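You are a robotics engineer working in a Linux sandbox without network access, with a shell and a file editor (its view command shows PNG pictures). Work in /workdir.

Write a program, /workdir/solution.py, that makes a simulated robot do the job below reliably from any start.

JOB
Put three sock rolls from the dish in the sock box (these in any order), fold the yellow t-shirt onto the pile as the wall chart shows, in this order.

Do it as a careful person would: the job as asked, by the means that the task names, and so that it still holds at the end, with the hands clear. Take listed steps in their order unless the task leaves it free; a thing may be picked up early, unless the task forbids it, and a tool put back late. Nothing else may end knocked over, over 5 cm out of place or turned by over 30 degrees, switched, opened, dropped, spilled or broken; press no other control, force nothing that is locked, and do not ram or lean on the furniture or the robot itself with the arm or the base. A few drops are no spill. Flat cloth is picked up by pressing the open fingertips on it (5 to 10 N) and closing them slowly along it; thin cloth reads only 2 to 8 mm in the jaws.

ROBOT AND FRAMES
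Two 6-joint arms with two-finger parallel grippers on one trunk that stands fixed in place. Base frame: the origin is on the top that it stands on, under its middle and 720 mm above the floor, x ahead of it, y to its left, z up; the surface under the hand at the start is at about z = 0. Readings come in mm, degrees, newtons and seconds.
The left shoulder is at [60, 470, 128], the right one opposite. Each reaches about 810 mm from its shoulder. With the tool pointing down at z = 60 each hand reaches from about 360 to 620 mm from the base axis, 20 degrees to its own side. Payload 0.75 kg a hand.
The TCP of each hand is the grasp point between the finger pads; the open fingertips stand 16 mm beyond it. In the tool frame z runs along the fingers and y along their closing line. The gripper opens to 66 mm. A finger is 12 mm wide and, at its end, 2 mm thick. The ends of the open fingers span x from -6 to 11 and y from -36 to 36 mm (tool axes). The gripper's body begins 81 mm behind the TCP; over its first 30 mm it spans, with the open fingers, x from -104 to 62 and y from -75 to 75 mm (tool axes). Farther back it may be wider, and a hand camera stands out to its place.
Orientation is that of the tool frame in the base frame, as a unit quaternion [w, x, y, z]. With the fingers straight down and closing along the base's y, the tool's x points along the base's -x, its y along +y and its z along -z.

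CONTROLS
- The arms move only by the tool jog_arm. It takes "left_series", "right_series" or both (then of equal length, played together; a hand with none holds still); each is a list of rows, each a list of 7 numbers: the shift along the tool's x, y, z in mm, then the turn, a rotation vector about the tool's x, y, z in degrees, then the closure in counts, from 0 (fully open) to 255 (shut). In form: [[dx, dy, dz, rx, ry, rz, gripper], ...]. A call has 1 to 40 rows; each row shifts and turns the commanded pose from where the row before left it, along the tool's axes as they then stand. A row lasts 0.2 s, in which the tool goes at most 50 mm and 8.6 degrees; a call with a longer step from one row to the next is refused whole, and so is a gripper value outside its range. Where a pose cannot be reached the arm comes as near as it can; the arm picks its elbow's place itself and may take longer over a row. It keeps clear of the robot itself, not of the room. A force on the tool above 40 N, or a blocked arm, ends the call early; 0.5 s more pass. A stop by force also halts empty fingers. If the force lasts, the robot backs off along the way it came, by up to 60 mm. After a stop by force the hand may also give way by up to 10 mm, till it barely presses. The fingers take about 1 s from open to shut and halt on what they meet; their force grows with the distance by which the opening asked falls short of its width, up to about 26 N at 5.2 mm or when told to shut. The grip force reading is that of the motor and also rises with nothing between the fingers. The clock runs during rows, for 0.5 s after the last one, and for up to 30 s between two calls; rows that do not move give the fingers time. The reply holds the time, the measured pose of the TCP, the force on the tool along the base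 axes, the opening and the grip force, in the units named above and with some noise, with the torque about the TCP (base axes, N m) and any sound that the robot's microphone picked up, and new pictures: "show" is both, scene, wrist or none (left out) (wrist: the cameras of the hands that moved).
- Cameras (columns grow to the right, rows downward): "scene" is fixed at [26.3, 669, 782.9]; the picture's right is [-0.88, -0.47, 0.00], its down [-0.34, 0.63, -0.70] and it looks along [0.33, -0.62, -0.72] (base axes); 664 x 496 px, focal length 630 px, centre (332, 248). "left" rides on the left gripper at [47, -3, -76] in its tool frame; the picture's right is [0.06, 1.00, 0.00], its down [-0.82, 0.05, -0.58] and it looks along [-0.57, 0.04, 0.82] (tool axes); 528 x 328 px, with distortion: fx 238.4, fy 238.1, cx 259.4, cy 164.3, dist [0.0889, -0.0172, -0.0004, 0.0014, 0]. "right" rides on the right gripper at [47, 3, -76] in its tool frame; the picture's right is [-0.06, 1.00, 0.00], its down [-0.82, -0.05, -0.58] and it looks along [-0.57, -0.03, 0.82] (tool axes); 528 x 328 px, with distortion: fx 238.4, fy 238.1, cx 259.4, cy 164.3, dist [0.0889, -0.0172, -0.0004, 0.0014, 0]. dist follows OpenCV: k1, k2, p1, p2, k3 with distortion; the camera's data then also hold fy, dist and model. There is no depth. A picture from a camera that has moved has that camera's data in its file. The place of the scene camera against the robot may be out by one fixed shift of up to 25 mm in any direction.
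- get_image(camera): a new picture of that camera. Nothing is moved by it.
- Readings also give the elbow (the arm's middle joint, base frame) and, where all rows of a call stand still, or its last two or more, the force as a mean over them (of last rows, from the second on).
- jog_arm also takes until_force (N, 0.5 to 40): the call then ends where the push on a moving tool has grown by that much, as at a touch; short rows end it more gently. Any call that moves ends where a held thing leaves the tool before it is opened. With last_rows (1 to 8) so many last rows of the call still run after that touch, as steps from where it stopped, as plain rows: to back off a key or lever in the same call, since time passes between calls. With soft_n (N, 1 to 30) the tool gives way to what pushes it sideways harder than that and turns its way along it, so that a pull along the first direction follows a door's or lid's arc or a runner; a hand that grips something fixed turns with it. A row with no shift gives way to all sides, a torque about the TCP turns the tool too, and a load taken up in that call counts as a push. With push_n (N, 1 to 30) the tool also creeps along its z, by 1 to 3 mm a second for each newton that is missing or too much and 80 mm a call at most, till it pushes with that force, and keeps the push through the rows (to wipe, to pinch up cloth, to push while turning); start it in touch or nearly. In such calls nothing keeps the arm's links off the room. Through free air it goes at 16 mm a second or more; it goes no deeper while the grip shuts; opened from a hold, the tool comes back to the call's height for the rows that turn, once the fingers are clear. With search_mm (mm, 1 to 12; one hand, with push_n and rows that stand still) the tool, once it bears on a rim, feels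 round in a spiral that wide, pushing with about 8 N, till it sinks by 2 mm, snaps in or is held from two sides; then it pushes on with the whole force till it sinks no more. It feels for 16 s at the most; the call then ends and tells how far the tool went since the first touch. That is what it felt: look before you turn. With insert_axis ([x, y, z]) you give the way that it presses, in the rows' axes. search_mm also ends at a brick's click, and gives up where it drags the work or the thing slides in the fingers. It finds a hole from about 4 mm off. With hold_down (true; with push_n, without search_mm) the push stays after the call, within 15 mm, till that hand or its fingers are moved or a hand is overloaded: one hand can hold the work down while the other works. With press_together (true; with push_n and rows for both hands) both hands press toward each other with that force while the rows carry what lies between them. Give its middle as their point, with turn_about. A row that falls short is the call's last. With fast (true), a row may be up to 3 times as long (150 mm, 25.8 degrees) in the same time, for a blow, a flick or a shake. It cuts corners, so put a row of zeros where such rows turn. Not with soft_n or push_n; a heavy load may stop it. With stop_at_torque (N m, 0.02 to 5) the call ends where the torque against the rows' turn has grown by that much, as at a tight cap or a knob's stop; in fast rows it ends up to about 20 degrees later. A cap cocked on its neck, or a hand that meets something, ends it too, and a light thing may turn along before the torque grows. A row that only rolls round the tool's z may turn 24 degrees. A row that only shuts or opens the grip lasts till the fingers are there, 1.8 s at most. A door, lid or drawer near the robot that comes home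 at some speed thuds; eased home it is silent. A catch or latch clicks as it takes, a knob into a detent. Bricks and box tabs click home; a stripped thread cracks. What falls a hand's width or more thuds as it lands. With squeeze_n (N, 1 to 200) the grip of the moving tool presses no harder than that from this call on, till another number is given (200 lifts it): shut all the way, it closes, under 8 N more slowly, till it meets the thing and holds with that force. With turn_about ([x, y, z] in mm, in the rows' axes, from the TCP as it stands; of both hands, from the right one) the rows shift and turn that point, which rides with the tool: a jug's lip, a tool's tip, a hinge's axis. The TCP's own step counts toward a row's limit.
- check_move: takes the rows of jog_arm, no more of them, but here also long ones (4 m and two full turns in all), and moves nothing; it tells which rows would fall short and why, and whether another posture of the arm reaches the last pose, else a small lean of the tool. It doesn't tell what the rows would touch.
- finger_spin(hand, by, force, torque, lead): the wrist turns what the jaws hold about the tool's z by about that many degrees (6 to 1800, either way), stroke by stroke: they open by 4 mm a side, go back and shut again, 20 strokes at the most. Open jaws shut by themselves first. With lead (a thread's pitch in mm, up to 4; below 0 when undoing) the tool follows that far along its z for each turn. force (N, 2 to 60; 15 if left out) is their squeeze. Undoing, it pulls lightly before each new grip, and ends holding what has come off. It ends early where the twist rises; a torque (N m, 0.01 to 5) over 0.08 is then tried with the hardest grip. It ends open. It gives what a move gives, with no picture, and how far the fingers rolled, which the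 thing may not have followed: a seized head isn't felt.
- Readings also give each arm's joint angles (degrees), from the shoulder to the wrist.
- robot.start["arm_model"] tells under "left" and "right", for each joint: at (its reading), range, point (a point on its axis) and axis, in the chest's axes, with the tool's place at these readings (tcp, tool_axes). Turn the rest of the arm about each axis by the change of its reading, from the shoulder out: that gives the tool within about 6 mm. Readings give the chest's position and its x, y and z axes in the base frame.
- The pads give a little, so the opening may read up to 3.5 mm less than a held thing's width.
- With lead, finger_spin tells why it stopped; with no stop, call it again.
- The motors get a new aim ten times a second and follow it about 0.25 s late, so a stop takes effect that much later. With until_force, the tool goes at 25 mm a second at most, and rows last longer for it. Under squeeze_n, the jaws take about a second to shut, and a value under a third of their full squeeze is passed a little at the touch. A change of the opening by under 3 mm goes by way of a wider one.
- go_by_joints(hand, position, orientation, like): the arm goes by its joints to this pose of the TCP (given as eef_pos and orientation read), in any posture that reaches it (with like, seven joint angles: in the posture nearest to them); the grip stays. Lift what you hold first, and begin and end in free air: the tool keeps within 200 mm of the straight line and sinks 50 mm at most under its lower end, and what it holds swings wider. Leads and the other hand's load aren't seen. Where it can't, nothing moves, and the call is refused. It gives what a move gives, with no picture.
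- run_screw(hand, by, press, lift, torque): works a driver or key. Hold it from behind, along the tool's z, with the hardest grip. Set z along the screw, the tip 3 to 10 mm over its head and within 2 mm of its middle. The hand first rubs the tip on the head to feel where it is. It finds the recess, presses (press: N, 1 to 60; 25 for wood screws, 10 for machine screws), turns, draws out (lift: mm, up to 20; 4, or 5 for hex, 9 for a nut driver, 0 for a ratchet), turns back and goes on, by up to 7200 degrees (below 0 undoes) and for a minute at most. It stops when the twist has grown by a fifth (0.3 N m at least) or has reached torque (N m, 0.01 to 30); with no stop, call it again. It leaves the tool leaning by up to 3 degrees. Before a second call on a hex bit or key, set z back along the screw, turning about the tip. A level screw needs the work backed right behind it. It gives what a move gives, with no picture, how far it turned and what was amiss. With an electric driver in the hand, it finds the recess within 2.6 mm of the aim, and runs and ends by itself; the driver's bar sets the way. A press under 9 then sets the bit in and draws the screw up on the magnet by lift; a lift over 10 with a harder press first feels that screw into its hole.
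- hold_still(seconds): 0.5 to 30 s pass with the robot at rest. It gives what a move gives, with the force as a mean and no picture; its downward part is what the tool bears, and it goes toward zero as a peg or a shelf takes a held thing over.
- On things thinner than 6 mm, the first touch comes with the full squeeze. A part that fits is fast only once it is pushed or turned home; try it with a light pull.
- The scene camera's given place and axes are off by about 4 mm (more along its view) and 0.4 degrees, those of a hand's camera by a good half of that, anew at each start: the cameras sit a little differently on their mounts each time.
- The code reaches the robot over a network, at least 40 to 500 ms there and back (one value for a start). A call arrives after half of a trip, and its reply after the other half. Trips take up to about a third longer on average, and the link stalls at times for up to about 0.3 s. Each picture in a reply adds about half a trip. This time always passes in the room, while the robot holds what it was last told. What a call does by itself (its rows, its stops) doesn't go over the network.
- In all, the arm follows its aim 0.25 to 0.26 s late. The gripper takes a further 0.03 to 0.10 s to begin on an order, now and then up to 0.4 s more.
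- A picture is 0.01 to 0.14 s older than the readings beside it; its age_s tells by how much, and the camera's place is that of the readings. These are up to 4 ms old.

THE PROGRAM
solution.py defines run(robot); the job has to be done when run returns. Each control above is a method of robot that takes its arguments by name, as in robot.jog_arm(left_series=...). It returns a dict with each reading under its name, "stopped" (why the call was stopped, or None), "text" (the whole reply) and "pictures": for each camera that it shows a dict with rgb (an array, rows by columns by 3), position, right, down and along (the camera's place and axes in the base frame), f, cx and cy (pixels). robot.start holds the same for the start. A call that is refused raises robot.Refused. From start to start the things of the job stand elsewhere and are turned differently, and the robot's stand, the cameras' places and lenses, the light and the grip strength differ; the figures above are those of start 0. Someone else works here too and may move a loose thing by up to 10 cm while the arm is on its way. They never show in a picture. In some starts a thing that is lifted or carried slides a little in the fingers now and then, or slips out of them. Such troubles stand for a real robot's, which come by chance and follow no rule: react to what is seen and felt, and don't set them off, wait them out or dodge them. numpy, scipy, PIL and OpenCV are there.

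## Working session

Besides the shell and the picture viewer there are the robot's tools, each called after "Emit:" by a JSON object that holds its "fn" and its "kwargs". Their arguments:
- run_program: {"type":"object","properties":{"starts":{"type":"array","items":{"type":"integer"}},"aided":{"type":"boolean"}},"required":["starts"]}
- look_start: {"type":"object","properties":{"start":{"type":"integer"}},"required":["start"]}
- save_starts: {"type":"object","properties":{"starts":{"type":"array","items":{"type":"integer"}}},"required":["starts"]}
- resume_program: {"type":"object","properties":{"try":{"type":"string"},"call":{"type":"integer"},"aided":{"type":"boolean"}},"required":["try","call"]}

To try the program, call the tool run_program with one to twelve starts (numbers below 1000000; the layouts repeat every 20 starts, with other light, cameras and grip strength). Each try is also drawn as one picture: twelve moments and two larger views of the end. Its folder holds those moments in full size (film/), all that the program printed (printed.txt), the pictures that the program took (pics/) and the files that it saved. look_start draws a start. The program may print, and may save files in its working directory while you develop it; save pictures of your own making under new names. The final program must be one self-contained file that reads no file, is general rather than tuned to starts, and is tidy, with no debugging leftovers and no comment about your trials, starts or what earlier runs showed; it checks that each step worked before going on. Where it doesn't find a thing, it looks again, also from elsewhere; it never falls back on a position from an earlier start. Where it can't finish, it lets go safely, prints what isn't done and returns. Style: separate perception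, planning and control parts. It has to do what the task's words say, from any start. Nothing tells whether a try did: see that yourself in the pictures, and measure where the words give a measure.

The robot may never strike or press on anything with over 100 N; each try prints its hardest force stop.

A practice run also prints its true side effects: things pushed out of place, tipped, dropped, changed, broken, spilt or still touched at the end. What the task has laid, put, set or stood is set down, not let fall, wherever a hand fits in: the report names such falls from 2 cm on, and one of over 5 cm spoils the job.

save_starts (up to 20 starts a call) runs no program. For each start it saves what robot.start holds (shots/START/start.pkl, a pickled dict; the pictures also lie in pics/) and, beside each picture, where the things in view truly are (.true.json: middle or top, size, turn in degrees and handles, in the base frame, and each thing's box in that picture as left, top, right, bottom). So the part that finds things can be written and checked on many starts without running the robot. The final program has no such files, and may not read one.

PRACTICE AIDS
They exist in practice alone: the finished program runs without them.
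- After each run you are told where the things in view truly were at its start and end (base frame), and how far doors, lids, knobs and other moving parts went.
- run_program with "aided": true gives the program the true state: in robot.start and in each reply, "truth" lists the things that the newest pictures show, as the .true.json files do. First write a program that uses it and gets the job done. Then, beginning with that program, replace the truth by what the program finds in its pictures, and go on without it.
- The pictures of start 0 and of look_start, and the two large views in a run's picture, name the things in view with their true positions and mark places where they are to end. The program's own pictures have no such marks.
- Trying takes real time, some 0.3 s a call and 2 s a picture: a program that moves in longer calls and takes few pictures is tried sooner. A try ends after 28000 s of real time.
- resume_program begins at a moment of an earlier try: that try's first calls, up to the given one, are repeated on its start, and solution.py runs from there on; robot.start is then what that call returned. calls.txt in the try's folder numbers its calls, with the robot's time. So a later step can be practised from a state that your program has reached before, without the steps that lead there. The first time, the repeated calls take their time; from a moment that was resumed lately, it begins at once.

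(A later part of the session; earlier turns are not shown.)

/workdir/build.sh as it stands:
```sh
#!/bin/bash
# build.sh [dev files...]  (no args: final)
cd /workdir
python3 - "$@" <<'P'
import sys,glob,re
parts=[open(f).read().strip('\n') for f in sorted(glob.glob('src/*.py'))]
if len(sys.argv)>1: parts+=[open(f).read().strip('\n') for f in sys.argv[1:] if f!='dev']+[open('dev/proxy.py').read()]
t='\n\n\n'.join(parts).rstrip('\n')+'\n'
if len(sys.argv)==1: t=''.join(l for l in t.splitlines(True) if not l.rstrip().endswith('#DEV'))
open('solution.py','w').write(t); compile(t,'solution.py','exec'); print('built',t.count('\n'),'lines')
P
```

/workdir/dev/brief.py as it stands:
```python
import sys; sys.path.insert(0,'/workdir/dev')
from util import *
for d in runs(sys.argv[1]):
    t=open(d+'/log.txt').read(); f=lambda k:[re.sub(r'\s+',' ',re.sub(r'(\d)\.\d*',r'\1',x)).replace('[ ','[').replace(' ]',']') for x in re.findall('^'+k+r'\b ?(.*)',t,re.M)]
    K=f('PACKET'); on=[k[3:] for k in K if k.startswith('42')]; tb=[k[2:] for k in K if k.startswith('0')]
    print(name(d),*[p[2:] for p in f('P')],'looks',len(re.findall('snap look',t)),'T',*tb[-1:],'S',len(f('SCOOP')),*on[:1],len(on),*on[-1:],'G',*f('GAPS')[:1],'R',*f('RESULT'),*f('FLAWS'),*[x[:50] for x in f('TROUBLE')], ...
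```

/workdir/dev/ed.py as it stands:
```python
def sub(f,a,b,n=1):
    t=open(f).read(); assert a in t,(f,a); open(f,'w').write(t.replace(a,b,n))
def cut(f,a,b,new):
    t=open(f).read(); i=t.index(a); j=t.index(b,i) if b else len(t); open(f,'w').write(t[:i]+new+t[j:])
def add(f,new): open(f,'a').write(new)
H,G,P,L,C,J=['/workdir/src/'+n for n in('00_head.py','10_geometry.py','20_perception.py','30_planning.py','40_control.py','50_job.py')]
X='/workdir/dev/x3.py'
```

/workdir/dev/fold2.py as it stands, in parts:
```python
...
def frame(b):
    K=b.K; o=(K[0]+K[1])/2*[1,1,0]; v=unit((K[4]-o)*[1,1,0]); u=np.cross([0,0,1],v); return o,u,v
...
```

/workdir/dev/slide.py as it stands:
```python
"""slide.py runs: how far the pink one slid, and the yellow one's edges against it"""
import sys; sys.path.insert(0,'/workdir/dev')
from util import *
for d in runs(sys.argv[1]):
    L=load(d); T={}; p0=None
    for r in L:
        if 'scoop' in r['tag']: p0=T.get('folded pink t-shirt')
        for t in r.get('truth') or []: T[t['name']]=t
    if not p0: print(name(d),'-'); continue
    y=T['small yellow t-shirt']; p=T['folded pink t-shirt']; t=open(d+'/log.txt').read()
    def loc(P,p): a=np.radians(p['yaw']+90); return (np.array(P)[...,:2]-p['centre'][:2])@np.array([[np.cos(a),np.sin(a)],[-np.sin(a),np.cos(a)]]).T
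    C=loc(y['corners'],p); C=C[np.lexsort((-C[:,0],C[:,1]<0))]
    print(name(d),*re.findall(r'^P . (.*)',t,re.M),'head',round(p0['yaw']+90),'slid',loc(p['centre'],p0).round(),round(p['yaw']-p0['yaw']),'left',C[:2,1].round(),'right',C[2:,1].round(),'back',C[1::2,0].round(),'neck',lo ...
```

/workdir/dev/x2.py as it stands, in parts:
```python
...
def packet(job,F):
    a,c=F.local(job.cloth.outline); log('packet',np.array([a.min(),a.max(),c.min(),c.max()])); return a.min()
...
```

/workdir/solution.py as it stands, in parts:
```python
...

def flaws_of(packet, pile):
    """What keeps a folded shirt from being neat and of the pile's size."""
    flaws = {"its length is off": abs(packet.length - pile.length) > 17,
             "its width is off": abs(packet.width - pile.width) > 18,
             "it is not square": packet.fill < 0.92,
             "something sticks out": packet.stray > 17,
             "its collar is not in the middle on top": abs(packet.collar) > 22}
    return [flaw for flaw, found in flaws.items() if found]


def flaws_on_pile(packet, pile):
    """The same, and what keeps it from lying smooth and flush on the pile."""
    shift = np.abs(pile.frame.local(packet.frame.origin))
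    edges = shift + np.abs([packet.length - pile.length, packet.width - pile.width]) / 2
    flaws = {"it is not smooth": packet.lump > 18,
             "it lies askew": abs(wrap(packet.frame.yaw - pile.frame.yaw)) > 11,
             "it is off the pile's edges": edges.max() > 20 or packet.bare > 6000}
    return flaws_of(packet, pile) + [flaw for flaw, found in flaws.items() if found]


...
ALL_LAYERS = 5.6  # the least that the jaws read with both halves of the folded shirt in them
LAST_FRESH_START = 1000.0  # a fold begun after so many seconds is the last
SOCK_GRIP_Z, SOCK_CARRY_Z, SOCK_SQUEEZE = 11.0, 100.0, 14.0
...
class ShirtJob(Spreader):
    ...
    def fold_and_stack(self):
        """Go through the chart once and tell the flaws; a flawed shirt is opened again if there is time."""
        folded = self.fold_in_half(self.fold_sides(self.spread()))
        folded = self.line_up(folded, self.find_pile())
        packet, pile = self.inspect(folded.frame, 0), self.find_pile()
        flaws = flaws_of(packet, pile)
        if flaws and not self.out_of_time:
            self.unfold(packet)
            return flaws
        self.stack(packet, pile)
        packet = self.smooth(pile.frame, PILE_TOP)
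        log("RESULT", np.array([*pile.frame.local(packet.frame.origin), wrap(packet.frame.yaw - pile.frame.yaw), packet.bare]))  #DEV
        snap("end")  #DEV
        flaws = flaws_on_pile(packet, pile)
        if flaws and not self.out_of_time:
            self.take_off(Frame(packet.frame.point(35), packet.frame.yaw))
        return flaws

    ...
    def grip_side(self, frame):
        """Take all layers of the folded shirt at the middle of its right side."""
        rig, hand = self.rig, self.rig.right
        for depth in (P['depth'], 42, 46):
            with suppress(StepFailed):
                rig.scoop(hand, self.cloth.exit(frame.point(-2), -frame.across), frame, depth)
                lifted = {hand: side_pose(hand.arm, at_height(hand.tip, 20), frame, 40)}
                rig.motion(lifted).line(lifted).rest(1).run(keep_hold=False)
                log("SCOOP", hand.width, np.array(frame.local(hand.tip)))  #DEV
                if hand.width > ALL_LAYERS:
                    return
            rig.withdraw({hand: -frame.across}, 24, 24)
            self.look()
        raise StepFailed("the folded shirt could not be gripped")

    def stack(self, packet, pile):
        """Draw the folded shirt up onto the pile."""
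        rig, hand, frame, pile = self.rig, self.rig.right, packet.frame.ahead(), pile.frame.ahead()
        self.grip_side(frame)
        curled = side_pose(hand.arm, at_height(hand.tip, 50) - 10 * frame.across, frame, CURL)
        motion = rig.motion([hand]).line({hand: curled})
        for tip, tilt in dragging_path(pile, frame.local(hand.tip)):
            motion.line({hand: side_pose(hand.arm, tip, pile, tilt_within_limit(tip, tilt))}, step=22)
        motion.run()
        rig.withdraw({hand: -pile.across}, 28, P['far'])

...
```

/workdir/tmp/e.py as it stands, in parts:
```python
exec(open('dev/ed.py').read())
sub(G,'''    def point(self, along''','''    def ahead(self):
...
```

Emit:
{"fn": "run_program", "kwargs": {"starts": [1762,1873,1894,1850,2005,2027,2048,2070,2095,2117,2159,2182], "aided": true}}

```text
start 1762: the program ran to its end; ended at 443 s after 197 calls; force stops 0; side effects: none; picture: runs/036_start1762/film.png
truly, at the start (base frame, mm): sock roll middle [430.0, 243.0, 22.0], turned -92.0 degrees; sock box top [285.0, 340.0, 4.0], turned -90.0 degrees; sock roll middle [442.0, 314.0, 22.0], turned -99.0 degrees; sock roll middle [454.0, 385.0, 22.0], turned -106.0 degrees; small yellow t-shirt middle [282.0, -69.0, 32.0], its own corners (two of the hem, then the upper outer ends) [[361.0, -65.0, 1.0], [289.0, -73.0, 1.0], [233.0, 29.0, 1.0], [337.0, -146.0, 1.0]], the middle of its top edge [198.0, -47.0, 5.0], 20% lying open; folded pink t-shirt middle [282.0, -434.0, 31.0], turned -93.0 degrees; sock box middle [285.0, 340.0, 28.0], turned -90.0 degrees; folded blue t-shirt middle [287.0, -448.0, 10.0], turned -97.0 degrees; dish middle [442.0, 314.0, 8.0], turned -99.0 degrees
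truly, at the end (base frame, mm): sock roll middle [430.0, 243.0, 22.0], turned -92.0 degrees; sock box top [285.0, 340.0, 4.0], turned -90.0 degrees; sock roll middle [442.0, 314.0, 22.0], turned -99.0 degrees; sock roll middle [454.0, 385.0, 22.0], turned -106.0 degrees; small yellow t-shirt middle [278.0, -435.0, 54.0], its own corners (two of the hem, then the upper outer ends) [[341.0, -413.0, 52.0], [332.0, -448.0, 52.0], [320.0, -473.0, 58.0], [301.0, -409.0, 49.0]], the middle of its top edge [394.0, -430.0, 43.0], 28% lying open; folded pink t-shirt middle [282.0, -434.0, 31.0], turned -93.0 degrees; folded blue t-shirt middle [287.0, -448.0, 10.0], turned -97.0 degrees

start 1873: the program ran to its end; ended at 442 s after 222 calls; force stops 0; side effects: none; picture: runs/036_start1873/film.png
truly, at the start (base frame, mm): sock roll middle [430.0, 248.0, 22.0], turned -84.0 degrees; sock box top [284.0, 287.0, 4.0], turned -88.0 degrees; sock roll middle [431.0, 320.0, 22.0], turned -91.0 degrees; sock roll middle [432.0, 392.0, 22.0], turned -98.0 degrees; small yellow t-shirt middle [282.0, -69.0, 32.0], its own corners (two of the hem, then the upper outer ends) [[361.0, -65.0, 1.0], [289.0, -73.0, 1.0], [233.0, 29.0, 1.0], [337.0, -146.0, 1.0]], the middle of its top edge [198.0, -47.0, 5.0], 20% lying open; folded pink t-shirt middle [432.0, -445.0, 31.0], turned -89.0 degrees; folded blue t-shirt middle [443.0, -453.0, 10.0], turned -92.0 degrees; dish middle [431.0, 320.0, 8.0], turned -91.0 degrees; sock box middle [284.0, 287.0, 28.0], turned -88.0 degrees
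truly, at the end (base frame, mm): sock roll middle [430.0, 248.0, 22.0], turned -84.0 degrees; sock box top [284.0, 287.0, 4.0], turned -88.0 degrees; sock roll middle [431.0, 320.0, 22.0], turned -91.0 degrees; sock roll middle [432.0, 392.0, 22.0], turned -98.0 degrees; small yellow t-shirt middle [242.0, -71.0, 13.0], its own corners (two of the hem, then the upper outer ends) [[185.0, -116.0, 6.0], [184.0, -29.0, 12.0], [198.0, -17.0, 16.0], [189.0, -65.0, 18.0]], the middle of its top edge [122.0, -77.0, 2.0], 31% lying open

start 1894: the program ran to its end; ended at 360 s after 158 calls; force stops 0; side effects: none; picture: runs/036_start1894/film.png
truly, at the start (base frame, mm): sock roll middle [450.0, 327.0, 22.0], turned -97.0 degrees; sock box top [289.0, 328.0, 4.0], turned -91.0 degrees; sock roll middle [442.0, 255.0, 22.0], turned -90.0 degrees; sock roll middle [459.0, 398.0, 22.0], turned -104.0 degrees; small yellow t-shirt middle [282.0, -69.0, 32.0], its own corners (two of the hem, then the upper outer ends) [[361.0, -65.0, 1.0], [289.0, -73.0, 1.0], [233.0, 29.0, 1.0], [337.0, -146.0, 1.0]], the middle of its top edge [198.0, -47.0, 5.0], 20% lying open; folded pink t-shirt middle [402.0, -434.0, 31.0], turned -121.0 degrees; folded blue t-shirt middle [405.0, -442.0, 10.0], turned -123.0 degrees; sock box middle [289.0, 328.0, 28.0], turned -91.0 degrees; dish middle [450.0, 327.0, 8.0], turned -97.0 degrees
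truly, at the end (base frame, mm): sock roll middle [450.0, 327.0, 22.0], turned -97.0 degrees; sock box top [289.0, 328.0, 4.0], turned -91.0 degrees; sock roll middle [442.0, 255.0, 22.0], turned -90.0 degrees; sock roll middle [459.0, 398.0, 22.0], turned -104.0 degrees; small yellow t-shirt middle [390.0, -426.0, 55.0], its own corners (two of the hem, then the upper outer ends) [[449.0, -442.0, 53.0], [428.0, -476.0, 50.0], [390.0, -498.0, 52.0], [447.0, -383.0, 55.0]], the middle of its top edge [503.0, -475.0, 43.0], 31% lying open; folded pink t-shirt middle [402.0, -434.0, 31.0], turned -121.0 degrees; folded blue t-shirt middle [405.0, -442.0, 10.0], turned -123.0 degrees

start 1850: the program ran to its end; ended at 310 s after 161 calls; force stops 0; side effects: none; picture: runs/036_start1850/film.png
truly, at the start (base frame, mm): sock roll middle [444.0, 334.0, 22.0], turned -102.0 degrees; sock box top [285.0, 340.0, 4.0], turned -90.0 degrees; sock roll middle [430.0, 263.0, 22.0], turned -95.0 degrees; sock roll middle [459.0, 404.0, 22.0], turned -109.0 degrees; small yellow t-shirt middle [282.0, -69.0, 32.0], its own corners (two of the hem, then the upper outer ends) [[361.0, -65.0, 1.0], [289.0, -73.0, 1.0], [233.0, 29.0, 1.0], [337.0, -146.0, 1.0]], the middle of its top edge [198.0, -47.0, 5.0], 20% lying open; folded pink t-shirt middle [352.0, -449.0, 31.0], turned -71.0 degrees; folded blue t-shirt middle [365.0, -450.0, 10.0], turned -74.0 degrees; sock box middle [285.0, 340.0, 28.0], turned -90.0 degrees; dish middle [444.0, 334.0, 8.0], turned -102.0 degrees
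truly, at the end (base frame, mm): sock roll middle [444.0, 334.0, 22.0], turned -102.0 degrees; sock box top [285.0, 340.0, 4.0], turned -90.0 degrees; sock roll middle [430.0, 263.0, 22.0], turned -95.0 degrees; sock roll middle [459.0, 404.0, 22.0], turned -109.0 degrees; small yellow t-shirt middle [343.0, -448.0, 54.0], its own corners (two of the hem, then the upper outer ends) [[403.0, -402.0, 52.0], [401.0, -444.0, 56.0], [382.0, -507.0, 54.0], [351.0, -407.0, 49.0]], the middle of its top edge [448.0, -405.0, 43.0], 29% lying open; folded pink t-shirt middle [352.0, -449.0, 31.0], turned -71.0 degrees; folded blue t-shirt middle [365.0, -450.0, 10.0], turned -74.0 degrees

start 2005: the program ran to its end; ended at 355 s after 172 calls; force stops 0; side effects: none; picture: runs/036_start2005/film.png
truly, at the start (base frame, mm): sock roll middle [448.0, 243.0, 22.0], turned -82.0 degrees; sock box top [274.0, 333.0, 4.0], turned -86.0 degrees; sock roll middle [447.0, 315.0, 22.0], turned -89.0 degrees; sock roll middle [446.0, 387.0, 22.0], turned -96.0 degrees; small yellow t-shirt middle [282.0, -69.0, 32.0], its own corners (two of the hem, then the upper outer ends) [[361.0, -65.0, 1.0], [289.0, -73.0, 1.0], [233.0, 29.0, 1.0], [337.0, -146.0, 1.0]], the middle of its top edge [198.0, -47.0, 5.0], 20% lying open; folded pink t-shirt middle [374.0, -440.0, 31.0], turned -91.0 degrees; folded blue t-shirt middle [384.0, -450.0, 10.0], turned -94.0 degrees; sock box middle [274.0, 333.0, 28.0], turned -86.0 degrees; dish middle [447.0, 315.0, 8.0], turned -89.0 degrees
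truly, at the end (base frame, mm): sock roll middle [448.0, 243.0, 22.0], turned -82.0 degrees; sock box top [274.0, 333.0, 4.0], turned -86.0 degrees; sock roll middle [447.0, 315.0, 22.0], turned -89.0 degrees; sock roll middle [446.0, 387.0, 22.0], turned -96.0 degrees; small yellow t-shirt middle [367.0, -440.0, 54.0], its own corners (two of the hem, then the upper outer ends) [[430.0, -414.0, 47.0], [412.0, -468.0, 55.0], [378.0, -529.0, 55.0], [440.0, -423.0, 49.0]], the middle of its top edge [486.0, -443.0, 43.0], 31% lying open; folded pink t-shirt middle [374.0, -440.0, 31.0], turned -91.0 degrees; folded blue t-shirt middle [384.0, -450.0, 10.0], turned -94.0 degrees

start 2027: the program ran to its end; ended at 331 s after 157 calls; force stops 0; side effects: none; picture: runs/036_start2027/film.png
truly, at the start (base frame, mm): sock roll middle [454.0, 394.0, 22.0], turned -107.0 degrees; sock box top [270.0, 338.0, 4.0], turned -93.0 degrees; sock roll middle [430.0, 252.0, 22.0], turned -93.0 degrees; sock roll middle [442.0, 323.0, 22.0], turned -100.0 degrees; small yellow t-shirt middle [282.0, -69.0, 32.0], its own corners (two of the hem, then the upper outer ends) [[361.0, -65.0, 1.0], [289.0, -73.0, 1.0], [233.0, 29.0, 1.0], [337.0, -146.0, 1.0]], the middle of its top edge [198.0, -47.0, 5.0], 20% lying open; folded pink t-shirt middle [382.0, -448.0, 31.0], turned -102.0 degrees; folded blue t-shirt middle [390.0, -461.0, 10.0], turned -105.0 degrees; sock box middle [270.0, 338.0, 28.0], turned -93.0 degrees; dish middle [442.0, 323.0, 8.0], turned -100.0 degrees
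truly, at the end (base frame, mm): sock roll middle [454.0, 394.0, 22.0], turned -107.0 degrees; sock box top [270.0, 338.0, 4.0], turned -93.0 degrees; sock roll middle [430.0, 252.0, 22.0], turned -93.0 degrees; sock roll middle [442.0, 323.0, 22.0], turned -100.0 degrees; small yellow t-shirt middle [372.0, -451.0, 55.0], its own corners (two of the hem, then the upper outer ends) [[441.0, -427.0, 50.0], [440.0, -473.0, 56.0], [362.0, -512.0, 55.0], [418.0, -415.0, 51.0]], the middle of its top edge [483.0, -481.0, 45.0], 29% lying open; folded pink t-shirt middle [382.0, -448.0, 31.0], turned -102.0 degrees; folded blue t-shirt middle [390.0, -461.0, 10.0], turned -105.0 degrees

start 2048: the program ran to its end; ended at 329 s after 176 calls; force stops 0; side effects: none; picture: runs/036_start2048/film.png
truly, at the start (base frame, mm): sock roll middle [463.0, 388.0, 22.0], turned -100.0 degrees; sock box top [278.0, 325.0, 4.0], turned -92.0 degrees; sock roll middle [460.0, 317.0, 22.0], turned -93.0 degrees; sock roll middle [456.0, 245.0, 22.0], turned -86.0 degrees; small yellow t-shirt middle [282.0, -69.0, 32.0], its own corners (two of the hem, then the upper outer ends) [[361.0, -65.0, 1.0], [289.0, -73.0, 1.0], [233.0, 29.0, 1.0], [337.0, -146.0, 1.0]], the middle of its top edge [198.0, -47.0, 5.0], 20% lying open; folded pink t-shirt middle [397.0, -453.0, 31.0], turned -113.0 degrees; folded blue t-shirt middle [402.0, -460.0, 10.0], turned -116.0 degrees; sock box middle [278.0, 325.0, 28.0], turned -92.0 degrees; dish middle [460.0, 317.0, 8.0], turned -93.0 degrees
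truly, at the end (base frame, mm): sock roll middle [463.0, 388.0, 22.0], turned -100.0 degrees; sock box top [278.0, 325.0, 4.0], turned -92.0 degrees; sock roll middle [460.0, 317.0, 22.0], turned -93.0 degrees; sock roll middle [456.0, 245.0, 22.0], turned -86.0 degrees; small yellow t-shirt middle [390.0, -449.0, 54.0], its own corners (two of the hem, then the upper outer ends) [[457.0, -453.0, 53.0], [435.0, -494.0, 52.0], [356.0, -538.0, 51.0], [440.0, -445.0, 52.0]], the middle of its top edge [500.0, -488.0, 43.0], 29% lying open; folded pink t-shirt middle [397.0, -453.0, 31.0], turned -113.0 degrees; folded blue t-shirt middle [402.0, -460.0, 10.0], turned -116.0 degrees

start 2070: the program ran to its end; ended at 394 s after 186 calls; force stops 0; side effects: none; picture: runs/036_start2070/film.png
truly, at the start (base frame, mm): sock roll middle [444.0, 334.0, 22.0], turned -102.0 degrees; sock box top [285.0, 340.0, 4.0], turned -90.0 degrees; sock roll middle [430.0, 263.0, 22.0], turned -95.0 degrees; sock roll middle [459.0, 404.0, 22.0], turned -109.0 degrees; small yellow t-shirt middle [282.0, -69.0, 32.0], its own corners (two of the hem, then the upper outer ends) [[361.0, -65.0, 1.0], [289.0, -73.0, 1.0], [233.0, 29.0, 1.0], [337.0, -146.0, 1.0]], the middle of its top edge [198.0, -47.0, 5.0], 20% lying open; folded pink t-shirt middle [352.0, -449.0, 31.0], turned -71.0 degrees; folded blue t-shirt middle [365.0, -450.0, 10.0], turned -74.0 degrees; sock box middle [285.0, 340.0, 28.0], turned -90.0 degrees; dish middle [444.0, 334.0, 8.0], turned -102.0 degrees
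truly, at the end (base frame, mm): sock roll middle [444.0, 334.0, 22.0], turned -102.0 degrees; sock box top [285.0, 340.0, 4.0], turned -90.0 degrees; sock roll middle [430.0, 263.0, 22.0], turned -95.0 degrees; sock roll middle [459.0, 404.0, 22.0], turned -109.0 degrees; small yellow t-shirt middle [376.0, -46.0, 5.0], its own corners (two of the hem, then the upper outer ends) [[156.0, -201.0, 2.0], [151.0, 99.0, 11.0], [461.0, 97.0, 6.0], [484.0, -249.0, 5.0]], the middle of its top edge [571.0, -45.0, 2.0], 92% lying open

start 2095: the program ran to its end; ended at 335 s after 171 calls; force stops 0; side effects: none; picture: runs/036_start2095/film.png
truly, at the start (base frame, mm): sock roll middle [452.0, 256.0, 22.0], turned -85.0 degrees; sock box top [284.0, 330.0, 4.0], turned -97.0 degrees; sock roll middle [457.0, 400.0, 22.0], turned -99.0 degrees; sock roll middle [454.0, 328.0, 22.0], turned -92.0 degrees; small yellow t-shirt middle [282.0, -69.0, 32.0], its own corners (two of the hem, then the upper outer ends) [[361.0, -65.0, 1.0], [289.0, -73.0, 1.0], [233.0, 29.0, 1.0], [337.0, -146.0, 1.0]], the middle of its top edge [198.0, -47.0, 5.0], 20% lying open; folded pink t-shirt middle [295.0, -441.0, 31.0], turned -68.0 degrees; sock box middle [284.0, 330.0, 28.0], turned -97.0 degrees; folded blue t-shirt middle [308.0, -444.0, 10.0], turned -70.0 degrees; dish middle [454.0, 328.0, 8.0], turned -92.0 degrees
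truly, at the end (base frame, mm): sock roll middle [452.0, 256.0, 22.0], turned -85.0 degrees; sock box top [284.0, 330.0, 4.0], turned -97.0 degrees; sock roll middle [457.0, 400.0, 22.0], turned -99.0 degrees; sock roll middle [454.0, 328.0, 22.0], turned -92.0 degrees; small yellow t-shirt middle [293.0, -443.0, 54.0], its own corners (two of the hem, then the upper outer ends) [[336.0, -385.0, 49.0], [352.0, -469.0, 53.0], [341.0, -506.0, 55.0], [327.0, -389.0, 48.0]], the middle of its top edge [400.0, -396.0, 43.0], 31% lying open; folded pink t-shirt middle [295.0, -441.0, 31.0], turned -68.0 degrees; folded blue t-shirt middle [308.0, -444.0, 10.0], turned -70.0 degrees

start 2117: the program ran to its end; ended at 285 s after 160 calls; force stops 0; side effects: none; picture: runs/036_start2117/film.png
truly, at the start (base frame, mm): sock roll middle [446.0, 257.0, 22.0], turned -89.0 degrees; sock box top [273.0, 311.0, 4.0], turned -99.0 degrees; sock roll middle [453.0, 329.0, 22.0], turned -96.0 degrees; sock roll middle [461.0, 400.0, 22.0], turned -103.0 degrees; small yellow t-shirt middle [282.0, -69.0, 32.0], its own corners (two of the hem, then the upper outer ends) [[361.0, -65.0, 1.0], [289.0, -73.0, 1.0], [233.0, 29.0, 1.0], [337.0, -146.0, 1.0]], the middle of its top edge [198.0, -47.0, 5.0], 20% lying open; folded pink t-shirt middle [410.0, -452.0, 31.0], turned -105.0 degrees; folded blue t-shirt middle [417.0, -463.0, 10.0], turned -108.0 degrees; dish middle [453.0, 329.0, 8.0], turned -96.0 degrees; sock box middle [273.0, 311.0, 28.0], turned -99.0 degrees
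truly, at the end (base frame, mm): sock roll middle [446.0, 257.0, 22.0], turned -89.0 degrees; sock box top [273.0, 311.0, 4.0], turned -99.0 degrees; sock roll middle [453.0, 329.0, 22.0], turned -96.0 degrees; sock roll middle [461.0, 400.0, 22.0], turned -103.0 degrees; small yellow t-shirt middle [401.0, -456.0, 54.0], its own corners (two of the hem, then the upper outer ends) [[482.0, -415.0, 49.0], [449.0, -501.0, 52.0], [398.0, -512.0, 51.0], [473.0, -441.0, 54.0]], the middle of its top edge [508.0, -498.0, 43.0], 30% lying open; folded pink t-shirt middle [410.0, -452.0, 31.0], turned -105.0 degrees; folded blue t-shirt middle [417.0, -463.0, 10.0], turned -108.0 degrees

start 2159: the program ran to its end; ended at 397 s after 167 calls; force stops 0; side effects: none; picture: runs/036_start2159/film.png
truly, at the start (base frame, mm): sock roll middle [448.0, 328.0, 22.0], turned -84.0 degrees; sock box top [275.0, 291.0, 4.0], turned -99.0 degrees; sock roll middle [455.0, 256.0, 22.0], turned -77.0 degrees; sock roll middle [441.0, 400.0, 22.0], turned -91.0 degrees; small yellow t-shirt middle [282.0, -69.0, 32.0], its own corners (two of the hem, then the upper outer ends) [[361.0, -65.0, 1.0], [289.0, -73.0, 1.0], [233.0, 29.0, 1.0], [337.0, -146.0, 1.0]], the middle of its top edge [198.0, -47.0, 5.0], 20% lying open; folded pink t-shirt middle [405.0, -439.0, 31.0], turned -71.0 degrees; folded blue t-shirt middle [419.0, -440.0, 10.0], turned -74.0 degrees; dish middle [448.0, 328.0, 8.0], turned -84.0 degrees; sock box middle [275.0, 291.0, 28.0], turned -99.0 degrees
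truly, at the end (base frame, mm): sock roll middle [448.0, 328.0, 22.0], turned -84.0 degrees; sock box top [275.0, 291.0, 4.0], turned -99.0 degrees; sock roll middle [455.0, 256.0, 22.0], turned -77.0 degrees; sock roll middle [441.0, 400.0, 22.0], turned -91.0 degrees; small yellow t-shirt middle [393.0, -441.0, 53.0], its own corners (two of the hem, then the upper outer ends) [[447.0, -359.0, 54.0], [465.0, -455.0, 52.0], [445.0, -492.0, 51.0], [395.0, -379.0, 55.0]], the middle of its top edge [503.0, -407.0, 43.0], 31% lying open; folded pink t-shirt middle [405.0, -439.0, 31.0], turned -71.0 degrees; folded blue t-shirt middle [419.0, -440.0, 10.0], turned -74.0 degrees

start 2182: the program ran to its end; ended at 322 s after 168 calls; force stops 0; side effects: none; picture: runs/036_start2182/film.png
truly, at the start (base frame, mm): sock roll middle [430.0, 243.0, 22.0], turned -92.0 degrees; sock box top [285.0, 340.0, 4.0], turned -90.0 degrees; sock roll middle [442.0, 314.0, 22.0], turned -99.0 degrees; sock roll middle [454.0, 385.0, 22.0], turned -106.0 degrees; small yellow t-shirt middle [282.0, -69.0, 32.0], its own corners (two of the hem, then the upper outer ends) [[361.0, -65.0, 1.0], [289.0, -73.0, 1.0], [233.0, 29.0, 1.0], [337.0, -146.0, 1.0]], the middle of its top edge [198.0, -47.0, 5.0], 20% lying open; folded pink t-shirt middle [282.0, -434.0, 31.0], turned -93.0 degrees; folded blue t-shirt middle [287.0, -448.0, 10.0], turned -97.0 degrees; sock box middle [285.0, 340.0, 28.0], turned -90.0 degrees; dish middle [442.0, 314.0, 8.0], turned -99.0 degrees
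truly, at the end (base frame, mm): sock roll middle [430.0, 243.0, 22.0], turned -92.0 degrees; sock box top [285.0, 340.0, 4.0], turned -90.0 degrees; sock roll middle [442.0, 314.0, 22.0], turned -99.0 degrees; sock roll middle [454.0, 385.0, 22.0], turned -106.0 degrees; small yellow t-shirt middle [283.0, -442.0, 54.0], its own corners (two of the hem, then the upper outer ends) [[362.0, -398.0, 46.0], [347.0, -478.0, 55.0], [289.0, -525.0, 55.0], [324.0, -417.0, 50.0]], the middle of its top edge [399.0, -443.0, 43.0], 30% lying open; folded pink t-shirt middle [282.0, -434.0, 31.0], turned -93.0 degrees; folded blue t-shirt middle [287.0, -448.0, 10.0], turned -97.0 degrees
```

```bash
cd /workdir && python3 dev/brief.py '036_*'; python3 dev/slide.py '036_*'; for d in runs/036_*; do echo $d $(grep SCOOP $d/log.txt) $(grep "grip_side.scoop r10\|stack.stack" $d/log.txt | sed 's/.* e/e/'); done; python3 dev/stages2.py '036_*' 9 2>/dev/null
```

```text
036s1762 32 looks 8 T [227 179 14 98 38 26 4 2] S 1 [215 179 9 99 43 26 3 0] 3 [219 181 7 98 32 25 3 4] G R [6 1 4 0] []
036s1850 32 looks 6 T [218 186 11 96 40 27 2 10] S 1 [219 193 12 96 43 28 3 12] 2 [220 192 13 96 34 28 3 12] G R [2 2 -1 0] []
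036s1873 38 looks 12 T S 0 0 G R
036s1894 32 looks 6 T [226 182 7 98 39 30 3 6] S 1 [225 189 6 98 37 27 2 2] 2 [225 190 5 98 36 27 2 4] G R [-1 3 7 0] []
036s2005 32 looks 6 T [229 189 9 97 41 30 3 12] S 1 [225 198 9 97 44 27 3 12] 3 [225 196 9 97 36 26 3 14] G R [4 -1 -2 0] []
036s2027 38 looks 6 T [221 186 10 97 32 22 3 -4] S 1 [217 190 13 97 34 24 2 -6] 1 [217 190 13 97 34 24 2 -6] G R [3 -5 3 0] []
036s2048 32 looks 6 T [224 177 18 97 36 26 2 12] S 1 [220 185 11 97 39 26 3 16] 3 [221 184 9 98 36 26 3 14] G R [4 2 -2 0] [] ['right']
036s2070 38 looks 12 T S 0 0 G R the hold has slipped the hold has slipped 12
036s2095 32 looks 6 T [222 180 8 98 40 26 3 -4] S 1 [222 195 10 96 40 25 3 -2] 3 [225 195 12 96 32 24 3 -2] G R [10 1 3 0] []
036s2117 38 looks 6 T [223 189 16 95 33 24 2 -16] S 1 [219 193 11 97 37 25 2 -14] 2 [219 193 9 98 32 25 2 -12] G R [2 -3 -0 0] []
036s2159 38 looks 6 T [226 187 12 97 33 23 3 -8] S 1 [220 194 10 97 47 27 2 -10] 3 [221 193 10 98 32 23 2 -10] G R [-1 2 2 0] []
036s2182 38 looks 6 T [220 188 12 97 40 26 3 4] S 1 [213 193 8 96 49 26 3 4] 3 [216 192 6 96 33 25 3 6] G R [8 -3 -0 0] []
036s1762 32 head -3 slid [0. 0.] 0 left [102.  82.] right [-64. -98.] back [-109.  -95.] neck [112.  10.] top 74.0 [6.6 1.1 4.8 0. ]
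036s1850 32 head 19 slid [0. 0.] 0 left [ 98. 102.] right [-83. -81.] back [-105. -107.] neck [105.  10.] top 76.0 [ 2.9  2.4 -1.4  0. ]
036s1873 -
036s1894 32 head -31 slid [0. 0.] 0 left [111.  85.] right [-73. -99.] back [-121. -106.] neck [108.  17.] top 76.0 [-1.6  3.2  7.4  0. ]
036s2005 32 head -1 slid [0. 0.] 0 left [ 92. 102.] right [-89. -84.] back [-100. -111.] neck [112.  -1.] top 74.0 [ 4.8 -1.  -2.7  0. ]
036s2027 38 head -12 slid [0. 0.] 0 left [94. 81.] right [-94. -95.] back [-117. -102.] neck [106. -11.] top 80.0 [ 3.5 -5.6  3.1  0. ]
036s2048 32 head -23 slid [0. 0.] 0 left [ 95. 104.] right [-81. -83.] back [-104. -108.] neck [108.   8.] top 75.0 [ 4.3  2.3 -2.5  0. ]
036s2070 -
036s2095 32 head 22 slid [0. 0.] 0 left [108.  94.] right [ -84. -100.] back [-104.  -92.] neck [114.   2.] top 75.0 [10.   1.2  3.   0. ]
036s2117 38 head -15 slid [0. 0.] 0 left [88. 93.] right [-103. -103.] back [-108. -107.] neck [107. -19.] top 77.0 [ 2.2 -3.9 -0.7  0. ]
036s2159 38 head 19 slid [0. 0.] 0 left [99. 93.] right [-96. -94.] back [-115. -108.] neck [103.  -2.] top 74.0 [-1.2  2.1  2.7  0. ]
036s2182 38 head -3 slid [0. 0.] 0 left [86. 86.] right [-92. -97.] back [-102.  -93.] neck [117.  -3.] top 74.0 [ 8.6 -3.2 -0.7  0. ]
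runs/036_start1762 SCOOP 7.3 [ 3.5 -54.3] e[2 2 3] F[2 1 8] w8.0 e[ 0 2 -1] F[2 0 3] w7.0
runs/036_start1850 SCOOP 7.6 [ 2.6 -57.9] e[3 2 5] F[ 1 0 10] w7.6 e[-2 1 2] F[-6 1 0] w7.2
runs/036_start1873
runs/036_start1894 SCOOP 8.4 [ 1.7 -56. ] e[2 3 4] F[ 3 1 11] w8.8 e[0 1 0] F[ 2 -1 2] w7.3
runs/036_start2005 SCOOP 8.2 [ -0.7 -56.3] e[1 2 0] F[3 0 9] w8.8 e[-1 1 -1] F[0 0 3] w8.2
runs/036_start2027 SCOOP 6.8 [ 3.5 -59.6] e[3 0 2] F[ 3 0 11] w7.2 e[1 0 0] F[0 0 3] w6.0
runs/036_start2048 SCOOP 8.0 [ -0.9 -54.5] e[2 3 3] F[ 2 0 12] w8.4 e[2 2 0] F[2 0 3] w7.7
runs/036_start2070
runs/036_start2095 SCOOP 8.4 [ 3.9 -59.9] e[4 2 6] F[ 1 0 10] w8.7 e[1 0 3] F[-3 2 0] w8.4
runs/036_start2117 SCOOP 10.4 [ 1.2 -58.2] e[2 2 2] F[ 3 1 10] w10.5 e[0 0 1] F[1 0 2] w9.4
runs/036_start2159 SCOOP 8.3 [ 1.1 -48.8] e[1 3 3] F[2 0 9] w8.6 e[-1 1 4] F[-7 2 0] w7.8
runs/036_start2182 SCOOP 8.4 [ 1.3 -54.6] e[2 2 4] F[ 2 1 10] w9.0 e[0 0 2] F[0 0 3] w8.2
```

View /workdir/tmp/m.png

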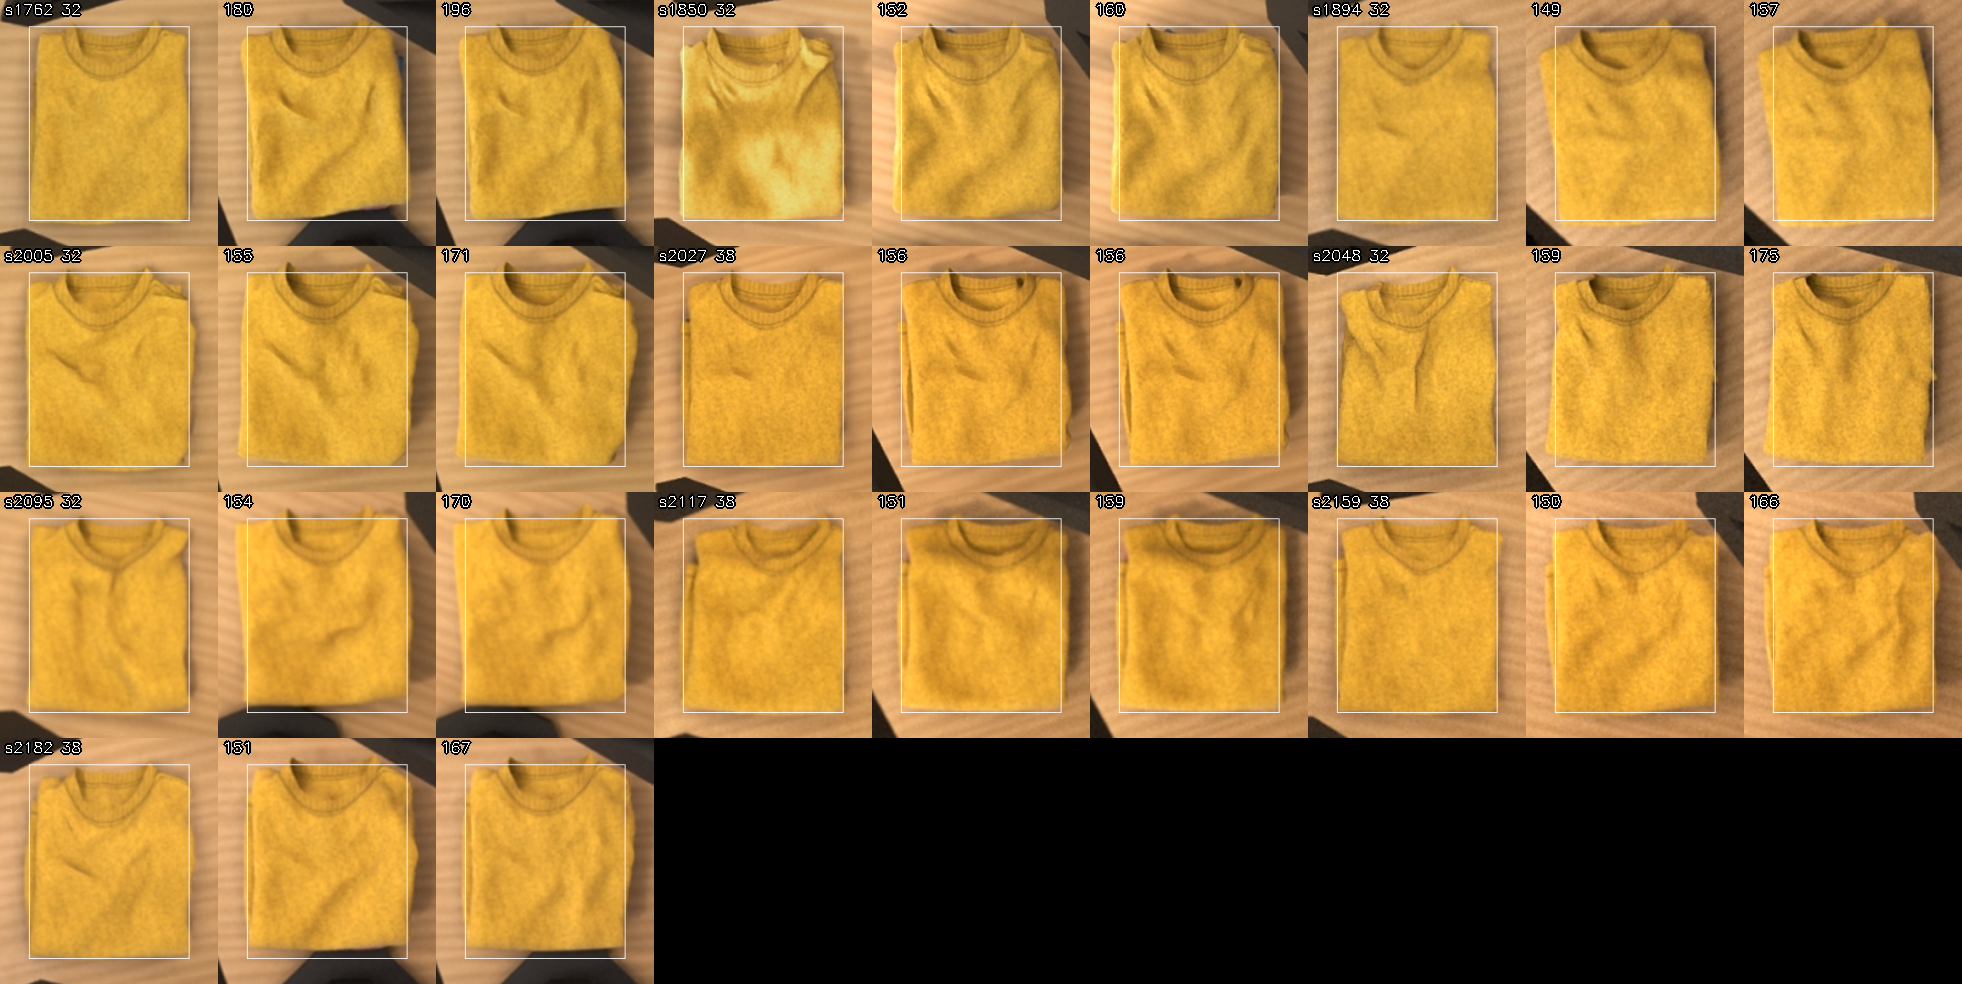

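```bash
cd /workdir && python3 - <<'E'
exec(open('dev/ed.py').read())
sub(J,"(P['depth'], 42, 46)","(36, 42, 46)")
sub(J,"28, P['far'])","28, 22)")
sub(J,"LAST_FRESH_START = 1000.0","LAST_FRESH_START = 1600.0")
sub(J,"flaws = flaws_of(packet, pile)\n","flaws = flaws_of(as_stacked(packet), pile)\n")
sub(L,"def flaws_of(packet, pile):",'''def as_stacked(packet):
    """A folded shirt as it will be once the pull onto the pile has drawn it wider and evened it."""
    return packet._replace(length=packet.length - 3, width=packet.width + 8, stray=packet.stray - 3)


def flaws_of(packet, pile):''')
sub(L,"abs(packet.width - pile.width) > 18","abs(packet.width - pile.width) > 17")
sub(L,"packet.stray > 17","packet.stray > 15")
sub(L,"packet.lump > 18","packet.lump > 17")
sub(L,"pile.frame.yaw)) > 11","pile.frame.yaw)) > 9")
sub(L,"edges.max() > 20 or packet.bare > 6000","edges.max() > 17 or packet.bare > 3500")
E
./build.sh && python3 dev/fake.py 2>&1 | tail -2; grep -n "log(\|snap(\|P\[" solution.py; awk 'length>118' solution.py; cp -r src tmp/src_v9; cp solution.py tmp/final_v9.py
cat > dev/unused.py <<'E'
import ast,re,collections
t=open('/workdir/solution.py').read(); T=ast.parse(t); names=set()
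for n in ast.walk(T):
    if isinstance(n,(ast.FunctionDef,ast.ClassDef)): names.add(n.name)
    if isinstance(n,ast.Name) and isinstance(n.ctx,ast.Store): names.add(n.id)
    if isinstance(n,ast.alias): names.add(n.asname or n.name)
    if isinstance(n,ast.arg): names.add(n.arg)
c=collections.Counter(re.findall(r'\w+',t)); print('unused',[n for n in names if c[n]<2])
E
python3 dev/unused.py
```

```text
built 1736 lines
                                                                                                                                                                                                          ^^^^^^
AttributeError: module 'solution' has no attribute '_run'. Did you mean: 'run'?
237:        return -np.diff(np.log(cv2.GaussianBlur(self.rgb.astype(np.float32), (0, 0), 0.8) + 6))
472:    shade = np.log(view.sample(view.rgb[..., 1], shirt.place(spots) + z * UP) + 6)
598:        shade = np.log(view.rgb[..., :2].astype(np.float32) + 6).mean(2)
                    low = {hand: hand.arm.pose(at_height(hand.aim.tip, min(hand.aim.tip[2], 40)), hand.attitude[0], 25)
unused []
```

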